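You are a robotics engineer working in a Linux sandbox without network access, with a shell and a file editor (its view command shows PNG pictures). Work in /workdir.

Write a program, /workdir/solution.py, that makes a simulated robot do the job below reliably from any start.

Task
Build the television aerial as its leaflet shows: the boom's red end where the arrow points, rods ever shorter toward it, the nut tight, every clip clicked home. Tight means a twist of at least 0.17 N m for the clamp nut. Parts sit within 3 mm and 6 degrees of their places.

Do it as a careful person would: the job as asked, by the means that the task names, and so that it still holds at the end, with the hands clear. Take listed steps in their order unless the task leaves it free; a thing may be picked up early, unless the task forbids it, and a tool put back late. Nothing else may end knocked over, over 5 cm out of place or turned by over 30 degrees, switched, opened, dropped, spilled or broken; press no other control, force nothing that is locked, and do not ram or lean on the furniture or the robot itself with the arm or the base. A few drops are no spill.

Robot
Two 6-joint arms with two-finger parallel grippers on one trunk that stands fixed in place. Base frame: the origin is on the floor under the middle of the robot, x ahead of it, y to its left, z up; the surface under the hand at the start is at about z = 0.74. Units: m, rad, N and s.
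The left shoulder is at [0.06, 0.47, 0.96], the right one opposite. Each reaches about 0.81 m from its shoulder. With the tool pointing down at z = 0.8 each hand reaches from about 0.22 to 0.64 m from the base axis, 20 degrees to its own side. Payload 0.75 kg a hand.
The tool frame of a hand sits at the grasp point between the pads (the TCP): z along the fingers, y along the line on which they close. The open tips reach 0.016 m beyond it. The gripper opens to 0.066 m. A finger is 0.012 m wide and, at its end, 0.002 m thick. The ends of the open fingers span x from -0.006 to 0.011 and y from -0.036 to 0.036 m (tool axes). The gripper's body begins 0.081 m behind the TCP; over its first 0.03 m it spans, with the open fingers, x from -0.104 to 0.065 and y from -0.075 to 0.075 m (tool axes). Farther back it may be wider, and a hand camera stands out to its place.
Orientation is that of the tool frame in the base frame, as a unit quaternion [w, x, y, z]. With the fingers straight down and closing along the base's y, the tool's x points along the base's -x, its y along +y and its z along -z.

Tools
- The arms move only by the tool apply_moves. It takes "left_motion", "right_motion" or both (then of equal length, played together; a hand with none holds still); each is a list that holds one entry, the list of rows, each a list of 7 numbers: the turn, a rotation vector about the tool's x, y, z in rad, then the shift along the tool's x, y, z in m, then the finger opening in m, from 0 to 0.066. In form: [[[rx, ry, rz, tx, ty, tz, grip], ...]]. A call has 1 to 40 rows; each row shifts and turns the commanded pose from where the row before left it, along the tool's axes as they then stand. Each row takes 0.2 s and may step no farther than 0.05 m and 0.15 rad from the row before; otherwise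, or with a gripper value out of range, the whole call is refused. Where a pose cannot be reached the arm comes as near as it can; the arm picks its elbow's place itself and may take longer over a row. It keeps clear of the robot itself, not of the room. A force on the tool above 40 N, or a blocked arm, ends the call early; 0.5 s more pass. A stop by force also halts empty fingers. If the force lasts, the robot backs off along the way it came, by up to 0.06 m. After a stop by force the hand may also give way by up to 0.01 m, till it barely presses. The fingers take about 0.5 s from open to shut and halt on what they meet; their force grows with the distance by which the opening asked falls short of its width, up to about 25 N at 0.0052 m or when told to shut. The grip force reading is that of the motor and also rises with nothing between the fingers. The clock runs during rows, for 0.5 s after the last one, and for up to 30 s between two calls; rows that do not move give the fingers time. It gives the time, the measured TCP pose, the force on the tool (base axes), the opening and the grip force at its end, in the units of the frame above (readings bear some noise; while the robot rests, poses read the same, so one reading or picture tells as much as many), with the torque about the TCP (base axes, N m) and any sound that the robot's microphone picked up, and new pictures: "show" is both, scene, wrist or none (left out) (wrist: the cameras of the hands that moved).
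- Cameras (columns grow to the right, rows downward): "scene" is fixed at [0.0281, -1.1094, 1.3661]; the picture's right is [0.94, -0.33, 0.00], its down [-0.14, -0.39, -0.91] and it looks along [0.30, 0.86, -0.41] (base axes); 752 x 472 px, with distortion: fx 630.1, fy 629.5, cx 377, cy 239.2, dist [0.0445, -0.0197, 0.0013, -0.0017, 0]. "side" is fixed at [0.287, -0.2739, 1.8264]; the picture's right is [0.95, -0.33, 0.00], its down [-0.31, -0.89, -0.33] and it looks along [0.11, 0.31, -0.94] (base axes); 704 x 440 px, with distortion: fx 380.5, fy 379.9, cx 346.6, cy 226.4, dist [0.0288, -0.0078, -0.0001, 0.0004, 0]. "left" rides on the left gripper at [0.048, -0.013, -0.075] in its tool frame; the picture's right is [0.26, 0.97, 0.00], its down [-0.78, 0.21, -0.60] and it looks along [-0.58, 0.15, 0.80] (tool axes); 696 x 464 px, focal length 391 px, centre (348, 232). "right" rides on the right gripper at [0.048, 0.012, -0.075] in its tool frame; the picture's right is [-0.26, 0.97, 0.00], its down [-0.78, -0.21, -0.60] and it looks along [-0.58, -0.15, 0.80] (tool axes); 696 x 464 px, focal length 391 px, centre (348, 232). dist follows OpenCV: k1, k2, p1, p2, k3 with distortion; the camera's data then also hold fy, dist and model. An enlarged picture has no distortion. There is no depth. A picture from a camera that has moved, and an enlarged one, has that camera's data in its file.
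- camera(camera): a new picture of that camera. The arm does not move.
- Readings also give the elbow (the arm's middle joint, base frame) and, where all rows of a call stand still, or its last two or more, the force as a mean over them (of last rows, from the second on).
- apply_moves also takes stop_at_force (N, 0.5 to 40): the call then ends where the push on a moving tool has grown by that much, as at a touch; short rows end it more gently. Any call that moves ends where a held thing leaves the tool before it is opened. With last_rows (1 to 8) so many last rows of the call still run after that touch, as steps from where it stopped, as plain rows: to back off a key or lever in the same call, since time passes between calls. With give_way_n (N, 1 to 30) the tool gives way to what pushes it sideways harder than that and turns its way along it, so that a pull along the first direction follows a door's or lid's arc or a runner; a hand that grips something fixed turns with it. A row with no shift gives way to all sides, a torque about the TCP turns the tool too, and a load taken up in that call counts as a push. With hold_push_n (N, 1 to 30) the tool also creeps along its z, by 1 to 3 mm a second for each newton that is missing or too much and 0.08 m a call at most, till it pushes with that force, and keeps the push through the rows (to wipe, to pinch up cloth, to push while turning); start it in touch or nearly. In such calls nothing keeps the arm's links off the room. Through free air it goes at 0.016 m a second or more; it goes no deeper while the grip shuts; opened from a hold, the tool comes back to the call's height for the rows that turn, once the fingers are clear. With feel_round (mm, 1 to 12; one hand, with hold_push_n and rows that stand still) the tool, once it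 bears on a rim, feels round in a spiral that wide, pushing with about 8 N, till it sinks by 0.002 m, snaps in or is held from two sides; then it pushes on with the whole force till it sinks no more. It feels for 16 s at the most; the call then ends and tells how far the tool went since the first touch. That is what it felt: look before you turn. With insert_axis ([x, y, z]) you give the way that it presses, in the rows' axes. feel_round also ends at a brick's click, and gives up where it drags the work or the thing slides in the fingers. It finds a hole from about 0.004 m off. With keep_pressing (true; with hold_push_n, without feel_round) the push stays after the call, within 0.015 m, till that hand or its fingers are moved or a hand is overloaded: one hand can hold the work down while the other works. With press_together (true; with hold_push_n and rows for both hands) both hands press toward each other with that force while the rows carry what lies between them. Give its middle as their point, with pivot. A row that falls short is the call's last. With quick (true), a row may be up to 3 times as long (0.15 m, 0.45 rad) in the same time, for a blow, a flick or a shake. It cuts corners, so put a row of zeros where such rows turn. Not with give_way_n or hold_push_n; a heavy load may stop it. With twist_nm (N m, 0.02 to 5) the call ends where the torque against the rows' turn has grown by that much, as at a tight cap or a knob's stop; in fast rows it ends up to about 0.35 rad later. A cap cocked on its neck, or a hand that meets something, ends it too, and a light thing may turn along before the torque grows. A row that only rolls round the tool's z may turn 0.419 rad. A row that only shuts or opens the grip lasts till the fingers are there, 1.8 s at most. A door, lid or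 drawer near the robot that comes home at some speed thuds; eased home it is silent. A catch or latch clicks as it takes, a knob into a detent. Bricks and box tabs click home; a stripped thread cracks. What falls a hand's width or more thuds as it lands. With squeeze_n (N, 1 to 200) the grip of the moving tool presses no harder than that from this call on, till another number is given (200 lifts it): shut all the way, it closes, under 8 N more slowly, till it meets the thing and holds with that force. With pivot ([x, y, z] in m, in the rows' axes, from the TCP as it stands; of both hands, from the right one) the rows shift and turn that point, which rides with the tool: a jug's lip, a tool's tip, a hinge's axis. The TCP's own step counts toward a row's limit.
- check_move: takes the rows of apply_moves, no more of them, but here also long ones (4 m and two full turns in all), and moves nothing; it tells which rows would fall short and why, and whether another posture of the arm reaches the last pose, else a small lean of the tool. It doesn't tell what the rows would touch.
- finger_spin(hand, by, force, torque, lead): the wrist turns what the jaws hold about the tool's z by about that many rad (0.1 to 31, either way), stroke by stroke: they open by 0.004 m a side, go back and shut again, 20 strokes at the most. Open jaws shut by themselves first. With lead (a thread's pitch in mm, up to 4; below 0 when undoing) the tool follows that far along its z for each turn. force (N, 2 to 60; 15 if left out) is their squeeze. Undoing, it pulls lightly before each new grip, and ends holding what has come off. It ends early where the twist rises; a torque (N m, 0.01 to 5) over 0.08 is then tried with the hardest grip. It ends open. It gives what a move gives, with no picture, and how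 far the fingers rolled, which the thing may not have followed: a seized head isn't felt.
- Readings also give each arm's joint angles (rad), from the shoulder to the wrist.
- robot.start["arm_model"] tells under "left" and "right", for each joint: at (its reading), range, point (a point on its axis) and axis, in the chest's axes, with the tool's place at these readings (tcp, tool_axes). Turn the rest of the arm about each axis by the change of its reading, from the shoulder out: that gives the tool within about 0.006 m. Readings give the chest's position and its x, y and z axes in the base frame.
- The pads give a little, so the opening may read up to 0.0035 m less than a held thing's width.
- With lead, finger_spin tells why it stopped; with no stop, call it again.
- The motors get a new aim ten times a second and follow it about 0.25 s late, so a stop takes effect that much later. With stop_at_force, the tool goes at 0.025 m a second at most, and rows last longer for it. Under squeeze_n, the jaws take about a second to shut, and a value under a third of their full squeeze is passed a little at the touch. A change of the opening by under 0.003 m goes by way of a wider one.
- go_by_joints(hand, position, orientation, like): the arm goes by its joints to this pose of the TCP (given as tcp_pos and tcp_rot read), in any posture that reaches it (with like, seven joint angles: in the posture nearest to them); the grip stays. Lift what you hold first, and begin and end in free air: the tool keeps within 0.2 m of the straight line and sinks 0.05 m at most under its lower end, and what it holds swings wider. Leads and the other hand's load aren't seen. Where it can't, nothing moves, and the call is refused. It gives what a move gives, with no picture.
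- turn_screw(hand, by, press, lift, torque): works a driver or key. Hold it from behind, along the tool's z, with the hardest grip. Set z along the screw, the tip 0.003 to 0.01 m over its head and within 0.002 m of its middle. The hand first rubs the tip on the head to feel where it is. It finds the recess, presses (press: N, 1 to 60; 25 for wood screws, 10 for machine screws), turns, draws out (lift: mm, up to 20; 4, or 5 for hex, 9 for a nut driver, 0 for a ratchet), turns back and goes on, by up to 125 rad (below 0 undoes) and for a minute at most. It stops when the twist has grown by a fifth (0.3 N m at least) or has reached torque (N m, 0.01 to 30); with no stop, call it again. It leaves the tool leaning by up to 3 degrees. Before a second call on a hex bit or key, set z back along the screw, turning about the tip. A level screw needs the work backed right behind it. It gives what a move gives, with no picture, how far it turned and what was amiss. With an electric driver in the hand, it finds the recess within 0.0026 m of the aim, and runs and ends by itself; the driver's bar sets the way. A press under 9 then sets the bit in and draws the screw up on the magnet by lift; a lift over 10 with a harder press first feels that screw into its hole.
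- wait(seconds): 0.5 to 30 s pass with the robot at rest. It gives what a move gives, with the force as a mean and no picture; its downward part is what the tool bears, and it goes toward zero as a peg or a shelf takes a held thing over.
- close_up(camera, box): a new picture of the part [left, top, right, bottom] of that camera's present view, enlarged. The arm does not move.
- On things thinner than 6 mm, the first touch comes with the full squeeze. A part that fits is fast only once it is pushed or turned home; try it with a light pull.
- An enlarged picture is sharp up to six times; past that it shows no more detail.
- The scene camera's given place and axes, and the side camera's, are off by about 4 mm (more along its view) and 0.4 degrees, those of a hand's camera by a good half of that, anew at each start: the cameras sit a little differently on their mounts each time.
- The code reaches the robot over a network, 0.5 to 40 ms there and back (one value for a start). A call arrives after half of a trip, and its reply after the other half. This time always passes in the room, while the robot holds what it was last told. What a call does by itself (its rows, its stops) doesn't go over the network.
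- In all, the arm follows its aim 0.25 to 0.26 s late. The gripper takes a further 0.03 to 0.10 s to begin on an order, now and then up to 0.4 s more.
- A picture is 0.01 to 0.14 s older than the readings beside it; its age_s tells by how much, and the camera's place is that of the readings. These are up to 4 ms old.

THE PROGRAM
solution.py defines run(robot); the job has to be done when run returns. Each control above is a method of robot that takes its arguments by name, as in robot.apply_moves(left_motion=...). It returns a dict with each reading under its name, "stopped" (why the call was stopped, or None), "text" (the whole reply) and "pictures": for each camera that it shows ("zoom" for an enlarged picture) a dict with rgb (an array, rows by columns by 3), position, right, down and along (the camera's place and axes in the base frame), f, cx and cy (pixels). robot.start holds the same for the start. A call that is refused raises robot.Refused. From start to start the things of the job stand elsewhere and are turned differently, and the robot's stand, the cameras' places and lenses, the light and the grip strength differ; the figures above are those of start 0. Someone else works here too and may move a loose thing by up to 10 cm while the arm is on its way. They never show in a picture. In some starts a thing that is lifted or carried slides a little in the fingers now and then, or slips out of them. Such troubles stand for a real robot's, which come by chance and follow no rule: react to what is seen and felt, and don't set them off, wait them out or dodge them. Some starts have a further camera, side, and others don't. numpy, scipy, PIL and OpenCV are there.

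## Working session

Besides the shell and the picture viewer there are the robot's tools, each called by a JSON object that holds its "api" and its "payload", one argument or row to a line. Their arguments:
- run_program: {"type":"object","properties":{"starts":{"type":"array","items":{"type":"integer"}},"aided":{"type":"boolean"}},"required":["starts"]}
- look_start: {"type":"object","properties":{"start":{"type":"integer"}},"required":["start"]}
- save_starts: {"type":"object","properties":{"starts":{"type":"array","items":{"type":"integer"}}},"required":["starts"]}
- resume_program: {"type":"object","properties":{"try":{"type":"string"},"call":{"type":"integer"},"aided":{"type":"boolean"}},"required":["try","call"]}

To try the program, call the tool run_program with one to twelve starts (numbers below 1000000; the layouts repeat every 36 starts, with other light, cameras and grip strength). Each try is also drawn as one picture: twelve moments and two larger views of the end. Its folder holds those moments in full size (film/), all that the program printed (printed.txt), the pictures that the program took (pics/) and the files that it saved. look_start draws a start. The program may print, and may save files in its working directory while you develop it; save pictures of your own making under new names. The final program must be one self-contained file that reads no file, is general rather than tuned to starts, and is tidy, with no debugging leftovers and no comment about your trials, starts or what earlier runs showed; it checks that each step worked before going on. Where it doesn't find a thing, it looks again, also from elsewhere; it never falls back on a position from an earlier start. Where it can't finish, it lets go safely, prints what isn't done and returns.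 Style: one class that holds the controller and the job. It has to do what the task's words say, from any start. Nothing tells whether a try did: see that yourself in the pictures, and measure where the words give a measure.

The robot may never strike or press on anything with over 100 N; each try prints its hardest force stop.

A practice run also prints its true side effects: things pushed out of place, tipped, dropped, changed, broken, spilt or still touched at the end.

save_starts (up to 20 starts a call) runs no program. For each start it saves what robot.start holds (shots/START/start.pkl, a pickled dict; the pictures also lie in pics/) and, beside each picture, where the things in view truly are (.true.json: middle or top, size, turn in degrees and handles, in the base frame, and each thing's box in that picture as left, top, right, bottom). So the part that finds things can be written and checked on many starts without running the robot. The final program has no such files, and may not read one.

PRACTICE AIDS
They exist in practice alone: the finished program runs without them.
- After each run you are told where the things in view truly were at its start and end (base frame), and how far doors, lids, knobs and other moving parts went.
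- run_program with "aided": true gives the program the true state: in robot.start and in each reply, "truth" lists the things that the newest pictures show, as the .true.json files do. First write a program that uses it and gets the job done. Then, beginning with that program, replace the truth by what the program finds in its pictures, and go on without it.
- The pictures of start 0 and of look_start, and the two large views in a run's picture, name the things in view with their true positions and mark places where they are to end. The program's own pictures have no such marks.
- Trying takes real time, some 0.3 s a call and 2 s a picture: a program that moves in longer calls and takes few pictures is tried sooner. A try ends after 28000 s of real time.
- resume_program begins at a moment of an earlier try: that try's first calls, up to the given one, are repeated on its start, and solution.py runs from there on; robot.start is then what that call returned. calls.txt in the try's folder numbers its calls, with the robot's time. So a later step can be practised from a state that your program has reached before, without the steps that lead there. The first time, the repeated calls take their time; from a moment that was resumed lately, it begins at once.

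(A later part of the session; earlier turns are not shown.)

```bash
cd /workdir && cat src/60_plan.py
```

```text
    # ------------------------------------------------- what is where, and room

    def put(self, part, pose):
        """Notes where a part is, and with it all that is fitted to it."""
        part.pose = pose
        for other in self.parts.values():
            if other.base == part.name and other.fitting is not None:
                self.put(other, pose @ other.fitting)

    def family(self, part):
        """A part and all that is fitted to it."""
        return [part] + [member for other in self.parts.values()
                         if other.base == part.name and other.fitting is not None for member in self.family(other)]

    def whole_shape(self, part):
        family = self.family(part)
        if len(family) == 1:
            return part.shape
        return shape_of(*[moved(piece, inverse(part.pose) @ member.pose) for member in family for piece in member.pieces])

    def bodies(self, *without):
        """The shape and pose of each thing that has been found, but for these. What serves as floor may be grazed."""
        names = [part.name for part in without]
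        floors = [*self.fixtures, *["foot"] * (names == ["washer"])]
        return [(thing.shape, shifted(thing.pose, -Z * GRAZE * (thing.name in floors)))
                for thing in (*self.parts.values(), *self.fixtures.values())
                if thing.pose is not None and thing.name not in names]

    def top(self, *without):
        """The height of the highest thing on the bench, but for these."""
        return max([self.table + 0.09] + [apply(pose, shape.skin)[:, 2].max() for shape, pose in self.bodies(*without)])

    def relief(self, bodies):
        """The height of these bodies over each cell of the bench."""
        heights = np.zeros(BENCH.shape[:2], np.float32)
        solids = [apply(pose, corners) for shape, pose in bodies for corners in shape.corners]
        for corners in sorted(solids, key=lambda corners: corners[:, 2].max()):
            outline = cv2.convexHull(np.int32(np.column_stack(cells_of(corners)[::-1])))
            cv2.fillConvexPoly(heights, outline, max(corners[:, 2].max() - self.table, MM))
        return heights

    def floors(self, points, margin):
        """The least and the greatest height of the floor within a margin of each point."""
        floor = self.relief([(fixture.shape, fixture.pose) for fixture in self.fixtures.values()])
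        return -widened(-floor, margin)[cells_of(points)], widened(floor, margin)[cells_of(points)]

    def home(self, part, site):
        """The pose of a part in the finished aerial, with the foot at a site."""
        if part.base is None:
            return site
        return self.home(self.parts[part.base], site) @ (part.seat if part.fitting is None else part.fitting)

    def seats(self, part, site):
        """All the poses at which a part is home."""
        return np.array([self.home(part, site) @ frame(axes=turn(Z * angle)) for angle in part.turns])

    def hand_gap(self, tool, opening, bodies):
        """The least distance of the hand from these bodies, up to a limit."""
        hand, gap = [*self.fingers(tool, opening), (PALM, tool)], 0.012
        for shape, pose in hand:
            for body in bodies:
                apart = np.linalg.norm(apply(pose, shape.centre) - apply(body[1], body[0].centre))
                if apart < shape.radius + body[0].radius:
                    gap = gap_between((shape, pose), body, gap)
        return gap

    def way_in(self, tool, opening, bodies):
        """The least distance of the hand from these bodies and from the bench, as it comes in to a pose."""
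        fingers, palm = lowest_of_hand(tool, opening)
        gap = min(fingers + GRAZE - self.table, palm - self.table)
        for back, width in ((0, opening), (0.012, opening), (0.03, opening), (HOVER, OPEN)):
            if gap > 0:
                gap = min(gap, self.hand_gap(tool @ frame(-Z * back), width, bodies))
        return gap

    # -------------------------------------------------------------- planning

    def strain(self, poses, grips):
        """How awkward it is to hold a part at each pose with each grip; infinite where that cannot be done."""
        arms, tools = list(self.arms.values()), poses[..., None, :, :] @ grips.tool
        shoulders = np.array([arm.shoulder for arm in arms])[grips.hand]
        positions = tools[..., :3, 3] - shoulders
        spare = REACH - np.linalg.norm(positions - tools[..., :3, 2] * WRIST + 0.03 * Z, axis=-1)
        lean, costs = np.pi - tilt(tools), np.full(tools.shape[:-2], np.inf)
        chosen = np.nonzero((spare > 0.008) & (lean < 1.25))
        if len(chosen[0]):
            zeros = np.array([arm.calibration[:6] for arm in arms])[grips.hand[chosen[-1]]]
            joints = wrap(solve_joints(positions[chosen], tools[chosen][:, :3, :3]) - zeros)
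            room = np.minimum(joints - JOINT_LOW, JOINT_HIGH - joints).min(1)
            fingers, palm = lowest_of_hand(tools[chosen], grips.width[chosen[-1]] + 0.006)
            apart = gap_to_robot(tools[chosen], shoulders[chosen[-1]])
            cost = ((lean[chosen] / 0.45) ** 2 + 2 * np.exp(-spare[chosen] / 0.02)
                    + 3 * np.exp(-np.abs(room) / 0.07) + 6 * np.exp(-np.abs(apart) / 0.004))
            clear = (apart > 0) & (room > 0.04) & (np.minimum(fingers + GRAZE, palm) > self.table)
            costs[chosen] = np.where(clear, cost, np.inf)
        return costs

    @staticmethod
    def cheap_grips(grips, costs, count=None):
        """The cheapest of these grips that have a finite cost, with that cost."""
        order = np.argsort(costs)[:count]
        return pick(Record(**{**vars(grips), "cost": costs}), order[np.isfinite(costs[order])])

    def is_on_rib(self, part):
        off = apply(inverse(self.fixtures["pink mat"].pose), part.pose[:3, 3]) - RIB
        return part.name == "washer" and np.all(np.abs(off) < (0.024, 0.006, 0.004))

    def pickups(self, part):
        """The grips with which the arms can reach a part where it is. Failures make like and awkward ones dearer.

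        Over the rib the fingers must close square to it, or they lift the mat too."""
        grips = part.grips
        costs = grips.cost + self.strain(part.pose, grips) * (1 + 0.5 * len(part.spoiled))
        if self.is_on_rib(part):
            costs[np.abs(grips.tool[:, 0, 1]) > 0.01] = np.inf
        for grip in part.spoiled:
            costs += 1.5 * (grips.hand == grip.hand) * (np.abs(grips.tool - grip.tool).max((1, 2)) < 0.3)
        return self.cheap_grips(grips, costs)

    @staticmethod
    def crowding(gap):
        return 3 * np.exp(-gap / 0.002) if gap > 0 else np.inf

    def best_opening(self, tool, width, others):
        """What the lack of room costs the hand around a thing of this width, and the opening that suits best."""
        return min((self.crowding(self.way_in(tool, width + spare, others)) + cost, width + spare)
                   for spare, cost in ((0.018, 0), (0.012, 0.3), (0.007, 1)))

    def approach(self, part, grip, others):
        """What the lack of room costs when a part is gripped where it is, and the best opening to come in with."""
        tool, own = part.pose @ grip.tool, [(member.shape, member.pose) for member in self.family(part)]
        if min(self.hand_gap(tool, grip.width + 0.004, own),
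               self.hand_gap(tool, grip.width - 0.002, others) + 0.001) < 0:
            return np.inf, OPEN
        cost, opening = self.best_opening(tool, grip.width, others)
        gap = self.hand_gap(tool, OPEN, [(SURROUNDINGS, frame([0, self.station, self.table]))])
        return cost + 300 * max(0.01 - gap, 0), opening

    def cheapest(self, part, grips, goals, costs, further=None):
        """The best grip and goal for which the hand is clear at both ends, given their other costs, if any.

        What a goal costs beyond that may be told by a function of its number."""
        others, best, openings, beyond = self.bodies(*self.family(part)), None, {}, set()
        for count in range(300 if costs.size else 0):
            row, column = np.unravel_index(costs.argmin(), costs.shape)
            if costs[row, column] + 0.3 + 0.02 * count + 0.05 * len(beyond) ** 2 >= (best.cost if best else np.inf):
                break
            grip = pick(grips, column)
            if column not in openings:
                cost, openings[column] = self.approach(part, grip, others)
                costs[:, column] += cost
                continue
            cost = self.crowding(self.way_in(goals[row] @ grip.tool, grip.width + 0.006, others))
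            if further and row not in beyond and cost < np.inf:
                beyond.add(row)
                more = further(row)
                costs[np.linalg.norm(goals[:, :3, 3] - goals[row, :3, 3], axis=1) < 0.03] += 0.2 * np.clip(more, 0, 10)
                costs[row] += more
            cost, costs[row, column] = cost + costs[row, column], np.inf
            if cost < (best.cost if best else np.inf):
                best = Record(cost=cost, arm=self.arms[HANDS[grip.hand]], grip=grip, opening=openings[column],
                              goal=goals[row], rest=None, number=row)
        return best

    def plan(self, part, seats):
        """The best way to take a part straight to one of its seats, if any."""
        grips = self.pickups(part)
        grips = pick(grips, grips.seats)
        return self.cheapest(part, grips, seats, grips.cost + 2 * self.strain(seats, grips))

    def plan_in_place(self, part):
        """The best way to grip a part where it is, if any."""
        grips = self.pickups(part)
        return self.cheapest(part, grips, part.pose[None], grips.cost[None].copy())

    @staticmethod
    def standing(part, axes, tip=np.zeros(3)):
        """The pose of a part that stands at the origin with these axes, or is tipped from there over an edge."""
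        points = part.shape.skin @ axes.T
        edge = points[(points @ turn(tip)[2]).argmin()]
        return frame(edge * [1, 1, 0] - turn(tip) @ edge, turn(tip) @ axes)

    def places(self, part, rest, keep_out):
        """Free spots with a level floor for a part at rest, and a cost for how hemmed in each is."""
        points = apply(rest, part.shape.skin[::len(part.shape.skin) // 150 + 1])
        if part.name == "boom":
            spots = self.fixtures["cradle"].pose @ spread_over([0], np.arange(-3, 4) * 0.025, (-np.pi / 2, np.pi / 2))
            spots[:, 2, 3] += FLOORS[-1]
        else:
            spots = self.fixtures["cradle"].pose @ spread_over(
                np.arange(-3, 14) * 0.025, np.arange(-18, 19) * 0.025, np.radians(np.arange(0, 360, 30)))
            (low, high), base = self.floors(apply_each(spots, points), 0.01), points[:, 2] < 0.003
            level = high[:, base].max(1)
            spots[:, 2, 3] += level
            spots = spots[(low[:, base].min(1) > level - MM) & ((high - points[:, 2]).max(1) < level + MM)]
        taken = self.relief(self.bodies(*self.family(part), *self.fixtures.values()))
        if keep_out:
            taken, spots = taken + keep_out.floor, spots[~keep_out.air[cells_of(spots[:, :3, 3])]]
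        taken += (BENCH[..., 0] < 0.25) | (BENCH[..., 0] > 0.635) | (np.abs(BENCH[..., 1] - self.station) > 0.46)
        room = cv2.distanceTransform(np.uint8(taken == 0), cv2.DIST_L2, 5) * CELL
        gaps = room[cells_of(apply_each(spots, points))].min(1)
        spots, gaps = spots[gaps > 0.008], gaps[gaps > 0.008]
        return spots, 2 * np.exp(-gaps / 0.012) + 2 * np.exp(-room[cells_of(spots[:, :3, 3])] / 0.025)

    @staticmethod
    def leaning(held, grips, floor=0.0):
        """What the hand's lean costs with each grip, for a part on a floor this high; infinite if it cannot be."""
        lean = np.pi - tilt(held @ grips.tool)
        fingers, palm = lowest_of_hand(held @ grips.tool, grips.width + 0.006)
        return np.where((lean < 1.25) & (np.minimum(fingers + GRAZE, palm) > -floor), (lean / 0.45) ** 2, np.inf)

    @staticmethod
    def better_axes(part, pose):
        """How to set down a part from this pose: upright, or from upside down on one of its sides."""
        if pose[2, 2] > -0.7:
            return [np.eye(3)]
        return [turn(upright(side)) @ turn(Z * angle) for side in part.sides if side[2] == 0
                for angle in part.turns[::len(part.turns) // 6 or 1]]

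    def righting(self, part, pose, grips):
        """What it costs with each grip to set down a part more upright than it is at this pose."""
        if pose[2, 2] > 0.7:
            return np.zeros(len(grips.cost))
        return np.min([self.leaning(self.standing(part, axes, tip), grips) + 50 * tip @ tip
                       for axes in self.better_axes(part, pose) for tip in (0 * Z, *part.tips)], 0)

    def prospects(self, part, rest, spots, seats, bodies):
        """A hopeful guess at what it costs to bring a part to its seat, from resting at each of these spots."""
        grips, poses = pick(part.grips, part.grips.seats), spots @ rest
        costs = grips.cost + 2 * self.strain(seats, grips)
        for column in np.argsort(costs.min(0))[:80]:
            tool, width = seats[costs[:, column].argmin()] @ grips.tool[column], grips.width[column]
            costs[:, column] += self.crowding(self.way_in(tool, width + 0.006, bodies)) - 100
        direct = self.cheap_grips(grips, np.where(costs.min(0) < 0, costs.min(0) + 100, np.inf), 24)
        leans = self.leaning(rest, part.grips)
        onward = self.cheap_grips(part.grips, part.grips.cost + self.righting(part, rest, part.grips) + leans, 24)
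        onward.cost -= self.leaning(rest, onward)
        direct, onward = ((some.cost + self.strain(poses, some)).min(1, initial=np.inf) for some in (direct, onward))
        return np.minimum(direct, self.detour(poses, seats) + onward)

    @staticmethod
    def detour(poses, seats):
        """A guess at the cost of a part that will have to be set down once more on its way."""
        return 22 + 10 * tilt(poses) + 30 * np.linalg.norm(poses[..., :2, 3] - seats[0, :2, 3], axis=-1)

    @contextmanager
    def supposing(self, poses):
        """Lets the planning see the parts at these poses."""
        actual = {name: self.parts[name].pose for name in poses}
        for name, pose in poses.items():
            self.parts[name].pose = pose
        yield
        for name, pose in actual.items():
            self.parts[name].pose = pose

    def outlook(self, part, seats):
        """What it costs to bring a part to its seat, straight or by way of another place."""
        plan, detour = self.plan(part, seats), self.detour(part.pose, seats)
        cost = plan.cost if plan else np.inf
        if cost > detour:
            grips = self.pickups(part)
            plan = self.cheapest(part, grips, part.pose[None], grips.cost + self.righting(part, part.pose, grips)[None])
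        return min(cost, detour + plan.cost) if plan else cost

    def stage(self, part, seats, keep_out=None):
        """The best way to set a part down where it can be taken to its seat from, if any.

        It can be kept out of cells on the floor and in the air, and be placed with a view to the future."""
        grips, plans = self.pickups(part), []
        lying = turn(lean_of(part.pose)) @ part.pose[:3, :3]
        future = keep_out.future if keep_out else {}
        others = [] if keep_out else self.bodies(*self.family(part))

        def further(row):
            with self.supposing({**future, part.name: spots[row] @ rest}):
                return self.outlook(part, seats) - hopes[row]

        for axes in [*self.better_axes(part, lying), *[lying] * bool(lying[2, 2] < 0.5)]:
            rest = self.standing(part, axes)
            spots, crowded = self.places(part, rest, keep_out)
            if not len(spots):
                continue
            hopes = self.prospects(part, rest, spots, seats, others)
            for tip in [0 * Z, *(part.tips if axes[2, 2] > lying[2, 2] + 0.5 else ())]:
                held = self.standing(part, axes, tip)
                ease = grips.cost + self.leaning(held, grips, spots[:, 2, 3].max() - self.table)
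                some = pick(grips, np.argsort(ease)[:min(np.isfinite(ease).sum(), 60)])
                costs = some.cost + self.strain(spots @ held, some) + (hopes + crowded + 50 * tip @ tip)[:, None]
                if costs.min(initial=np.inf) < min([plan.cost for plan in plans], default=np.inf):
                    plan = self.cheapest(part, some, spots @ held, costs, further)
                    if plan:
                        plan.rest = spots[plan.number] @ rest
                        plans.append(plan)
        return min(plans, key=lambda plan: plan.cost, default=None)

    def level(self, part):
        """Makes a part's pose agree with the floor that it lies on."""
        points = apply(part.pose, part.shape.skin)
        most, least = (points[:, 2] - self.table - self.floors(points, 0.004)).min(1)
        excess = np.clip(0, least, most)
        self.put(part, shifted(part.pose, -Z * excess * (abs(excess) < 0.009)))
        if self.is_on_rib(part):
            part.pose = frame(part.pose[:3, 3], self.fixtures["pink mat"].pose[:3, :3])

    def make_room(self, part):
        """A loose part that hems this one in, and the plan that moves it away."""
        site, around = self.parts["foot"].pose, widened(self.relief([(part.shape, part.pose)]), 0.05)
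        gaps = {other.name: gap_between((part.shape, part.pose), (other.shape, other.pose), 0.05)
                for other in self.loose_parts() if other is not part}
        for other in (self.parts[name] for name in sorted(gaps, key=gaps.get) if gaps[name] < 0.05):
            self.level(other)
            plan = self.stage(other, self.seats(other, site), self.keep_out(other, site, around))
            if plan:
                return other, plan
        part.lost = True
        raise RuntimeError(f"no arm can get at the {part.name}")

    def route(self, part):
        """The next step toward a part's seat, as the part to move and its plan.

        It goes straight there if that is easy enough, else to a better place on the bench."""
        self.level(part)
        seats = self.seats(part, self.parts["foot"].pose)
        direct = self.plan(part, seats)
        if direct and direct.cost < 7 + 4 * part.shifts:
            return part, direct
        staged = self.stage(part, seats)
        if direct and not (staged and staged.cost + 6 < direct.cost):
            return part, direct
        return (part, staged) if staged else self.make_room(part)
```

```bash
cd /workdir && cat src/70_handle.py src/80_job.py
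```

```text
    # -------------------------------------------------------------- handling

    def travel(self, arm, goal, opening=None, via=(), pace=0.042, **options):
        """Goes up over everything, across, and down to the goal."""
        for other in self.arms.values():
            if other is not arm and not other.parked:
                self.park(other)
        self.cross(arm, goal, opening, via, pace, **options)

    def cross(self, arm, goal, opening=None, via=(), pace=0.042, **options):
        carried = self.family(arm.held) if arm.held else []
        points = np.vstack([np.zeros(3), *[apply(inverse(arm.tool) @ part.pose, part.shape.skin) for part in carried]])
        last = self.joints_for(arm, goal)
        tools = np.array([self.tool_pose(arm, joints) for joints in np.linspace(arm.joints, last, 9)])
        lowest = np.min([*lowest_of_hand(tools, OPEN), apply_each(tools, points)[..., 2].min(1)], 0)
        height = self.top(*carried) + (tools[:, 2, 3] - lowest).max() + 0.03
        goals = [shifted(pose, Z * max(height - pose[2, 3], 0)) for pose in (arm.tool, *via, goal)]
        self.move(arm, *goals, goal, opening=opening, pace=pace, **options)

    def carry(self, arm, goal):
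        """Carries the held part to a pose. The boom is swung round over the middle of the bench."""
        tool, via = goal @ inverse(arm.hold), []
        if arm.held.name == "boom" and abs(wrap(heading(goal @ inverse(arm.held.pose)))) > 0.6:
            via = [shifted(pose, X * (0.42 - pose[0, 3])) for pose in (arm.tool, tool)]
        self.travel(arm, tool, via=via, pace=0.03)

    def park(self, arm):
        self.cross(arm, frame([0.3, arm.side * 0.5, 1.02], DOWN))
        arm.parked = True

    def latest_view(self, arm):
        picture = self.reply["pictures"].get(arm.hand)
        return self.view_of(arm, picture) if picture else self.photograph(arm)

    def track(self, part, views, spread=0.003):
        """Measures a part anew, with all that is fitted to it, as it lies in the last of the views.

        If it is not found so, it may have been pushed or tipped since the earlier ones."""
        distance, lean = np.linalg.norm(views[-1].camera[:3, 3] - part.pose[:3, 3]), lean_of(part.pose)
        for some, spread, level in ((views, spread, np.linalg.norm(lean) < 0.06), (views[-1:], 0.004, False)):
            reach = int(np.clip(2 * spread * views[-1].f / distance, 6, 24))
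            weight = self.lying_weight(part, part.pose, [spread, spread, 0.002], 0.004 if level else 0.03, 0.06)
            found = self.fit(self.whole_shape(part), nudged(part.pose, np.r_[0, 0, 0, lean * level]), some, weight,
                             self.bodies(*self.family(part)), (reach, (reach + 3) // 2, 4, 3))
            self.note('track', part, found, difference(found.seen[-1], part.pose))  #DEV
            if found.met[-1] > 0.8 * part.landmark.score * (found.shown[-1] + 8):
                return self.put(part, found.seen[-1])
        part.lost = True
        raise RuntimeError(f"the {part.name} is not where it was")

    def check_way_up(self, part, views):
        """Makes sure that a part which looks much the same upside down lies as was thought."""
        if part.name in ("knob", "nut", "cover") and part.fitting is None:
            thought, other = (self.refine(part, part.shape, pose, views)
                              for pose in (part.pose, overturned(part, part.pose)))
            self.say('   way up', thought.merit, other.merit)  #DEV
            if other.merit > thought.merit + 3:
                self.put(part, overturned(part, part.pose))
                raise RuntimeError(f"the {part.name} lies the other way round")

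    def measure_hold(self, arm, view):
        """Measures how the held part sits in the fingers: as it was gripped, unless it has plainly slid."""
        part, pad = arm.held, view.tool @ frame(arm.grip.pad)
        if arm.width < arm.grip.width - 0.005:
            raise RuntimeError(f"the {part.name} has slipped out of the fingers")

        def fit_from(pose, spread):
            weight = weight_at(weight_of([spread, 0.0004, spread], [0.01, 35 * spread, 0.01]), pad, pose)
            return self.fit(part.shape, pose, [view], weight, self.bodies(part), (12, 7, 4, 3), VIEW_SLACK / 10)

        found, slid = fit_from(view.tool @ arm.anchor, 0.0006), [fit_from(part.pose, 0.0016)]
        if max(found.score, slid[0].score) < max(part.landmark.score, 0.8 * arm.clarity):
            self.note('poor hold', part, found, np.zeros(1))  #DEV
            slid += [fit_from(pad @ frame((x, 0, z), turn(Y * angle)) @ inverse(pad) @ part.pose, 0.0016)
                     for x in (-0.004, 0, 0.004) for z in (0, 0.004) for angle in (-0.25, 0, 0.25)]
        best = max(slid, key=lambda found: found.score)
        if best.score > 1.12 * found.score:
            self.say('   slid', part.name, found.score, best.score)  #DEV
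            found, arm.anchor = best, inverse(view.tool) @ best.pose
        self.note('hold', part, found, difference(inverse(view.tool) @ found.pose, arm.hold))  #DEV
        if found.score < 0.7 * part.landmark.score:
            raise RuntimeError(f"the {part.name} is not in the fingers as it should be")
        arm.hold, arm.clarity = inverse(view.tool) @ found.pose, found.score
        self.put(part, found.pose)

    def grasp(self, part, plan):
        """Looks at a part from close by and grips it."""
        arm, grip = plan.arm, plan.grip
        self.travel(arm, part.pose @ grip.tool @ frame(-Z * HOVER), OPEN, show="wrist")
        views = [self.latest_view(arm)]
        self.track(part, views, 0.005)
        self.move(arm, part.pose @ grip.tool @ frame(-Z * 0.025), opening=plan.opening, pace=0.02, show="wrist")
        views.append(self.latest_view(arm))
        self.track(part, views, 0.002)
        self.check_way_up(part, views)
        part.spoiled.append(grip)
        self.settle(arm, part.pose @ grip.tool)
        self.set_opening(arm, 0, 2)
        self.say('gripped', part.name, arm.width * 1e3, grip.width * 1e3, self.reply[arm.hand + '_finger_force'])  #DEV
        if not -0.004 < arm.width - grip.width < 0.0015:
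            part.lost = True
            self.release(arm, max(plan.opening, arm.width + 0.008))
            self.step_back(arm)
            raise RuntimeError(f"the fingers did not close on the {part.name}")
        off = difference(inverse(arm.tool) @ part.pose @ grip.tool @ frame(grip.pad), frame(grip.pad))
        self.say('   off', off * 1e3)  #DEV
        arm.hold = nudged(frame(grip.pad), off * [1, 0, 1, 0, 1, 0]) @ inverse(grip.tool @ frame(grip.pad))
        arm.held, arm.grip, arm.anchor, arm.clarity = part, grip, arm.hold, 0.0
        if part.pose[2, 3] < self.table + 0.045 and part.fitting is None:
            part.source = part.pose

    def way_out(self, arm, pose):
        """Poses that lift the held part from a pose. What lies under the aerial is first drawn out from there."""
        part, back = arm.held, inverse(arm.hold)
        others, low = self.bodies(*self.family(part)), shifted(pose, 0.025 * Z)
        roof = widened(self.relief([(member.shape, member.pose) for member in self.family(self.parts["foot"])]), 0.012)
        bodies = [(part.shape, pose), *self.fingers(pose @ back, arm.width)]
        points = np.vstack([apply(place, shape.skin) for shape, place in bodies])

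        def is_roofed(shift):
            return np.any(roof[cells_of(points + shift)] > np.maximum(points[:, 2] - self.table, 0.05))

        def is_free(pose):
            gaps = [gap_between((part.shape, pose), other) for other in others]
            return (min(*gaps, self.hand_gap(pose @ back, arm.width, others)) > 0.002
                    and np.isfinite(self.strain(pose, pick(arm.grip, None))[0]))

        if pose[2, 3] < self.table + 0.045 and is_roofed(0):
            ways = [turn(Z * angle) @ X for angle in ANY_TURN]
            for shift in (way * length for length in np.arange(0.01, 0.2, 0.01) for way in ways):
                if not is_roofed(shift) and all(is_free(shifted(low, shift * share)) for share in (1, 0.75, 0.5, 0.25)):
                    self.say('   way out', shift * 1e3)  #DEV
                    return [low, shifted(low, shift), shifted(pose, shift + 0.04 * Z)]
        return [shifted(pose, 0.04 * Z)]

    def take(self, part, plan):
        arm = plan.arm
        self.grasp(part, plan)
        self.move(arm, *[pose @ inverse(arm.hold) for pose in self.way_out(arm, part.pose)], pace=0.015, show="wrist")
        self.measure_hold(arm, self.latest_view(arm))

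    def release(self, arm, opening=None, push=0):
        """Opens the fingers and draws them back. A clip is let go under a light push, lest it be pulled out."""
        opening = opening or self.best_opening(arm.tool, arm.width + 0.001, self.bodies(*self.family(arm.held)))[1]
        if push:
            self.bear(arm, arm.tool, push, rows=1)
        else:
            self.relax(arm)
        arm.held, tool = None, arm.tool
        self.set_opening(arm, opening)
        self.move(arm, tool @ frame(-Z * 0.03), pace=0.015)

    def step_back(self, arm):
        """Draws the open hand back until it has a good view of where it has been."""
        self.move(arm, arm.tool @ frame(-Z * 0.04), opening=OPEN, show="wrist")
        return self.latest_view(arm)

    def set_down(self, arm, goal, rest):
        """Carries the held part to a pose on the bench, lets go, and looks whether it has come to rest as meant."""
        part = arm.held
        self.carry(arm, shifted(goal, 0.02 * Z))
        self.move(arm, shifted(goal, 0.008 * Z) @ inverse(arm.hold), pace=0.008, show="wrist")
        self.measure_hold(arm, self.latest_view(arm))
        self.move(arm, shifted(goal, -0.0025 * Z) @ inverse(arm.hold), pace=0.004, touching=True)
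        self.put(part, shifted(rest, (part.pose - goal)[:3, 3] * [1, 1, 0]))
        resting = part.pose
        self.release(arm)
        self.put(part, resting)
        self.track(part, [self.step_back(arm)], 0.005)

    def slide(self, foot, plan):
        """Draws the foot over the bench, bearing some of its weight."""
        arm = plan.arm
        self.grasp(foot, plan)
        path = [pose @ inverse(arm.hold) for pose in glide(foot.pose, plan.goal[None])[0]]
        self.move(arm, *[shifted(tool, 0.008 * Z) for tool in path], pace=0.008)
        self.say('slid', difference(path[-1], arm.tool) * 1e3)  #DEV
        self.move(arm, nudged(path[-1], difference(path[-1], arm.tool) * [1, 1, 0, 0, 0, 1]), pace=0.004)
        self.say('slid', difference(path[-1], arm.tool) * 1e3)  #DEV
        self.leave_foot(arm)

    def leave_foot(self, arm):
        foot = arm.held
        self.release(arm)
        self.put(foot, frame([*foot.pose[:2, 3], foot.source[2, 3]], turn(Z * heading(foot.pose))))
        self.track(foot, [self.step_back(arm)], 0.005)

    # --------------------------------------------------------------- seating

    def sight(self, arm, fitting, views):
        """Looks how far the held part is from its seat, in the seat's axes."""
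        part, view = arm.held, self.latest_view(arm)
        self.measure_hold(arm, view)
        self.track(self.parts["foot"], [*views[-1:], view], 0.002 if views else 0.004)
        views.append(view)
        miss = difference(inverse(self.parts[part.base].pose @ fitting) @ part.pose, np.eye(4))
        self.say('sight', part.name, miss * 1e3)  #DEV
        return miss

    def over_seat(self, arm, fitting, height):
        """The tool pose that has the held part at a height over its seat."""
        return self.parts[arm.held.base].pose @ fitting @ frame(Z * height) @ inverse(arm.hold)

    def steer(self, arm, fitting, views):
        """Lets the held part down to hang over its seat, by sight. It only sinks, as the joints have play."""
        for height in arm.held.entry + np.array([0.01, 0.0075, 0.005]):
            self.move(arm, self.over_seat(arm, fitting, height), pace=0.008)
            miss = self.sight(arm, fitting, views)
            if np.hypot(*miss[:2]) < 0.0016 and np.linalg.norm(miss[3:]) < 0.03:
                return
        if np.hypot(*miss[:2]) > 0.005 or np.linalg.norm(miss[3:]) > 0.1:
            raise RuntimeError(f"the {arm.held.name} cannot be brought over its seat")

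    def bear(self, arm, goal, force, rows=3):
        """Aims at a pose, and beyond it by what each joint gives under a downward push on the held part.

        Even a joint that is to stay is aimed afresh, which ends any push to the side."""
        joints = self.joints_for(arm, goal)
        moves = jacobian(joints)
        push = -Z * force
        give = (push @ moves[:3] + np.cross(goal[:3, :3] @ arm.hold[:3, 3], push) @ moves[3:]) / STIFFNESS
        change = joints + give - arm.joints
        change = np.where(np.abs(change) < 0.0005, 0.0005 * np.sign(arm.slack), change)
        self.follow({arm.hand: [arm.joints + change * (row + 1) / rows for row in range(rows)]}, touching=True)

    def pushes(self, part):
        """Ever harder pushes on a part, short of tipping the foot."""
        lever = np.linalg.norm((part.pose - self.parts["foot"].pose)[:2, 3])
        return np.arange(2, min(part.push, TIPPING / max(lever, MM)) + 0.5, 2)

    def insert(self, arm, fitting, views, strays):
        """Lowers the held part into its seat and presses it home; says whether it got there.

        The aim allows for how far earlier landings strayed."""
        part = arm.held
        height = max(part.entry - (0.009 if part.push else 0.0045), 0.0005)
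        self.steer(arm, fitting, views)
        bias = sum(strays, np.zeros(3)) / (len(strays) + 0.7)
        self.move(arm, self.over_seat(arm, fitting @ frame(-bias), height), pace=0.002, touching=True)
        if self.sound == "snap":
            return True
        goal, miss = self.over_seat(arm, fitting, 0), self.sight(arm, fitting, views)
        strays.append(np.clip(miss[:3] + bias, -0.002, 0.002) * [1, 1, 0])
        has_entered = miss[2] < part.entry - 0.0025
        if np.hypot(*miss[:2]) > (0.003 if has_entered else 0.0013 if part.push else 0):
            return False
        if not part.push:
            self.move(arm, self.over_seat(arm, fitting, 0.005), pace=0.002, touching=True)
            return self.sight(arm, fitting, views)[2] < part.entry - 0.005
        if height > 0.001 and has_entered:
            self.move(arm, goal, pace=0.003, touching=True)
        for force in self.pushes(part):
            if self.sound != "snap":
                self.bear(arm, goal, force)
            if self.sound == "snap":
                return True
            miss = self.sight(arm, fitting, [])
            if miss[2] > part.entry - 0.0025 or (not part.clicks and miss[2] < 0.0015):
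                break
        return not part.clicks and np.abs(miss[:3]).max() < 0.003

    def sits_home(self, part, views):
        """Whether the views show a part in its seat."""
        self.track(self.parts["foot"], views)
        found = self.fit(part.shape, part.pose, views, weight_of(0.002, 0.03), self.bodies(part))
        miss = difference(inverse(part.pose) @ found.pose, np.eye(4))
        self.note('check', part, found, miss)  #DEV
        return (found.score > 0.75 * part.landmark.score and np.abs(miss[:3]).max() < 0.003
                and np.hypot(*miss[3:5]) < 0.09)

    def seat(self, part, plan):
        """Takes a part to its seat, and lets go of it only when it is in. A clip that has not snapped is noted."""
        arm, base, views, strays = plan.arm, self.parts[part.base], [], []
        fitting = inverse(base.pose) @ plan.goal
        self.take(part, plan)
        self.carry(arm, shifted(plan.goal, Z * (part.entry + 0.025)))
        self.sight(arm, fitting, views)
        self.sound = None
        while not self.insert(arm, fitting, views, strays):
            if len(strays) > 1 and np.linalg.norm((base.pose @ fitting - part.pose)[:3, 3]) < 0.003:
                self.loose_place = arm.tool[:3, 3]
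                self.say('rests', part.name)  #DEV
                break
            self.move(arm, self.over_seat(arm, fitting, part.entry + 0.02), pace=0.008)
            if len(strays) == TRIES:
                raise RuntimeError(f"the {part.name} does not go home")
        part.fitting = fitting
        self.release(arm, push=2 * part.clicks)
        self.put(base, base.pose)
        if not self.sits_home(part, [self.step_back(arm)]) and not (part.clicks and self.sound == "snap"):
            part.lost = True
            raise RuntimeError(f"the {part.name} does not sit in its place")

    def clips(self):
        return [part for part in self.parts.values() if part.clicks and part.fitting is not None]

    def press_clips(self):
        """Presses the clips home, from where one was left loose, until that one has snapped.

        If none does, the likeliest is to be taken out and fitted afresh. Once that has snapped, all are in."""
        clips = sorted(self.clips(), key=lambda part: np.linalg.norm(part.pose[:3, 3] + 0.02 * Z - self.loose_place))
        if clips[0] is self.refitted and self.sound == "snap":
            self.clicks, self.refitted = len(clips), None
        for part in [clips[0], *clips]:
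            plan = self.plan_in_place(part) if self.clicks < len(clips) else None
            if plan:
                self.say('press', part.name, self.clicks, len(self.clips()))  #DEV
                self.grasp(part, plan)
                goal = plan.arm.tool
                for force in self.pushes(part):
                    if self.clicks < len(clips):
                        self.bear(plan.arm, goal, force)
                self.release(plan.arm, push=2)
                self.track(self.parts["foot"], [self.step_back(plan.arm)])
        if self.clicks < len(clips):
            clips[0].fitting, self.refitted = None, clips[0]

    # ------------------------------------------------------- turning the nut

    def roll(self, arm, angle, **options):
        """Turns the hand about its own axis; gives the torque about that."""
        path = np.linspace(arm.joints, arm.joints + np.eye(6)[5] * angle, int(angle / 0.145) + 2)
        self.follow({arm.hand: path[1:]}, touching=True, **options)
        return -np.dot(self.reply[arm.hand + "_wrist_torque"], arm.tool[:3, 2])

    def wrench(self, arm):
        """Turns the hand on in small steps until the torque is ample; gives the most that it read, as a mean of five."""
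        torques, most = [0.0] * 4, 0.0
        while most < AMPLE and len(torques) < 50:
            torques.append(self.roll(arm, 0.05))
            most = max(most, np.mean(torques[-5:]))
        self.say('torques', np.array(torques[4:]) * 100, most)  #DEV
        return most

    def over_nut(self, arm, roll):
        """The upright tool pose that grips the nut, with the wrist rolled to this angle."""
        joints = self.joints_for(arm, self.parts["nut"].pose @ frame(Z * (0.0075 + FINGER_END), DOWN))
        return self.tool_pose(arm, np.r_[joints[:5], roll])

    def tighten(self):
        """Screws the nut down, stroke by stroke, and then tightens it in small steps."""
        nut, foot, snug = self.parts["nut"], self.parts["foot"], False
        arm = min(self.arms.values(), key=lambda arm: np.linalg.norm(arm.shoulder - nut.pose[:3, 3]))
        self.travel(arm, self.over_nut(arm, -STROKE / 2) @ frame(-Z * 0.03), 0.034, show="wrist")
        for _ in range(18):
            self.track(foot, [self.latest_view(arm)])
            self.settle(arm, self.over_nut(arm, -STROKE / 2))
            self.set_opening(arm, 0, 2)
            if not 0.016 < arm.width < 0.024:
                raise RuntimeError("the fingers did not close on the nut")
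            begun = arm.joints[5]
            self.bear(arm, arm.tool, 4 if snug else 2)
            if snug:
                self.tight, snug = self.wrench(arm) > TIGHT + WRIST_FRICTION, False
            else:
                torque = self.roll(arm, STROKE, twist_nm=0.12)
                snug = bool(self.reply["stopped"]) or torque > 0.15
                self.say('stroke', arm.joints[5] - begun, torque, snug, arm.width * 1e3)  #DEV
            height = max(nut.fitting[2, 3] - PITCH * (arm.joints[5] - begun) / (2 * np.pi), nut.seat[2, 3] - THREAD)
            nut.fitting = frame(Z * height)
            self.relax(arm)
            self.set_opening(arm, 0.034)
            if self.tight:
                self.move(arm, arm.tool @ frame(-Z * 0.03), pace=0.015)
                nut.fitting = shifted(nut.seat, -THREAD * Z)
                nut.lost = not self.sits_home(nut, [self.step_back(arm)])
                return
            self.move(arm, self.over_nut(arm, -STROKE / 2) @ frame(-Z * 0.004), show="wrist")
        raise RuntimeError("the nut does not get tight")

    # --------------------------------------------------------------- the job

    def let_go(self):
        """Puts back whatever is still held, and opens the hands."""
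        for arm in self.arms.values():
            part = arm.held
            if part and arm.width < arm.grip.width - 0.005:
                arm.held, part.lost = None, True
            elif part and part.base is None:
                self.leave_foot(arm)
            elif part and part.fitting is not None:
                self.release(arm, push=2)
            elif part:
                self.move(arm, shifted(arm.tool, 0.03 * Z), pace=0.008)
                first, *path = [*self.way_out(arm, part.source)[::-1], shifted(part.source, 0.012 * Z)]
                self.carry(arm, first)
                self.move(arm, *[pose @ inverse(arm.hold) for pose in path], pace=0.015)
                self.move(arm, shifted(part.source, -0.001 * Z) @ inverse(arm.hold), pace=0.004, touching=True)
                self.release(arm)
                self.put(part, part.source)
                self.track(part, [self.step_back(arm)], 0.005)
            if arm.opening < 0.001:
                self.release(arm, arm.width + 0.02)

    def shift(self, part, plan):
        """Moves a part to another place on the bench."""
        self.say('shift', part.name, plan.arm.hand, plan.cost, plan.goal[:3, 3] * 1e3, heading(plan.goal) * 57.3)  #DEV
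        if part.base is None:
            self.slide(part, plan)
        else:
            self.take(part, plan)
            self.set_down(plan.arm, plan.goal, plan.rest)
        part.spoiled.clear()
        part.shifts += 1

    def install(self, part):
        """Takes a part to its seat, or one step toward it."""
        if part.pose is None:
            self.search(part)
        mover, plan = self.route(part)
        if plan.rest is None:
            self.say('seat', part.name, plan.arm.hand, plan.cost, (plan.goal @ plan.grip.tool)[:3, 2] * 100)  #DEV
            self.seat(part, plan)
        else:
            self.shift(mover, plan)

    def undone(self):
        """What is left to do, in the order of the leaflet: for each item, its words and the means to it."""
        items = [("putting the foot in place", self.set_foot)] * (not self.sited)
        items += [("pressing home a loose clip", self.press_clips)] * (self.clicks < len(self.clips()))
        for part in self.parts.values():
            if part.base and (part.fitting is None or part.lost):
                items.append((f"fitting the {part.name}", partial(self.install, part)))
            if part.name == "nut" and not self.tight:
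                items.append(("tightening the nut", self.tighten))
        return items

    def set_foot(self):
        """One step toward having the foot at a clear site."""
        step = self.foot_step()
        self.sited = step is None
        if step:
            self.shift(*step)

    def advance(self):
        """Puts right what the last step left amiss, and takes the next one."""
        self.let_go()
        while any(part.lost for part in self.parts.values()):
            self.search(next(part for part in self.parts.values() if part.lost))
        self.clicks = min(self.clicks, len(self.clips()))
        for _, step in self.undone()[:1]:
            step()

    def attempt(self, step, tries):
        """Tries a step until it goes through without trouble; says whether it did."""
        for _ in range(tries):
            try:
                step()
                self.save()  #DEV
                return True
            except (RuntimeError, self.robot.Refused) as trouble:
                print("Trouble:", trouble)
                self.say('TROUBLE', trouble)  #DEV
                self.save()  #DEV
        return False

    def withdraw(self):
        self.let_go()
        for arm in self.arms.values():
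            self.park(arm)

    def build(self):
        """Does the whole job, and says what could not be done."""
        if self.attempt(self.look_over, 2):
            while self.undone() and self.reply["time_s"] < TIME_ALLOWED:
                if not self.attempt(self.advance, TRIES):
                    break
        self.attempt(self.withdraw, 3)
        undone = [words for words, _ in self.undone()]
        print("Not done: " + ", ".join(undone) if undone else "The aerial is built.")
```

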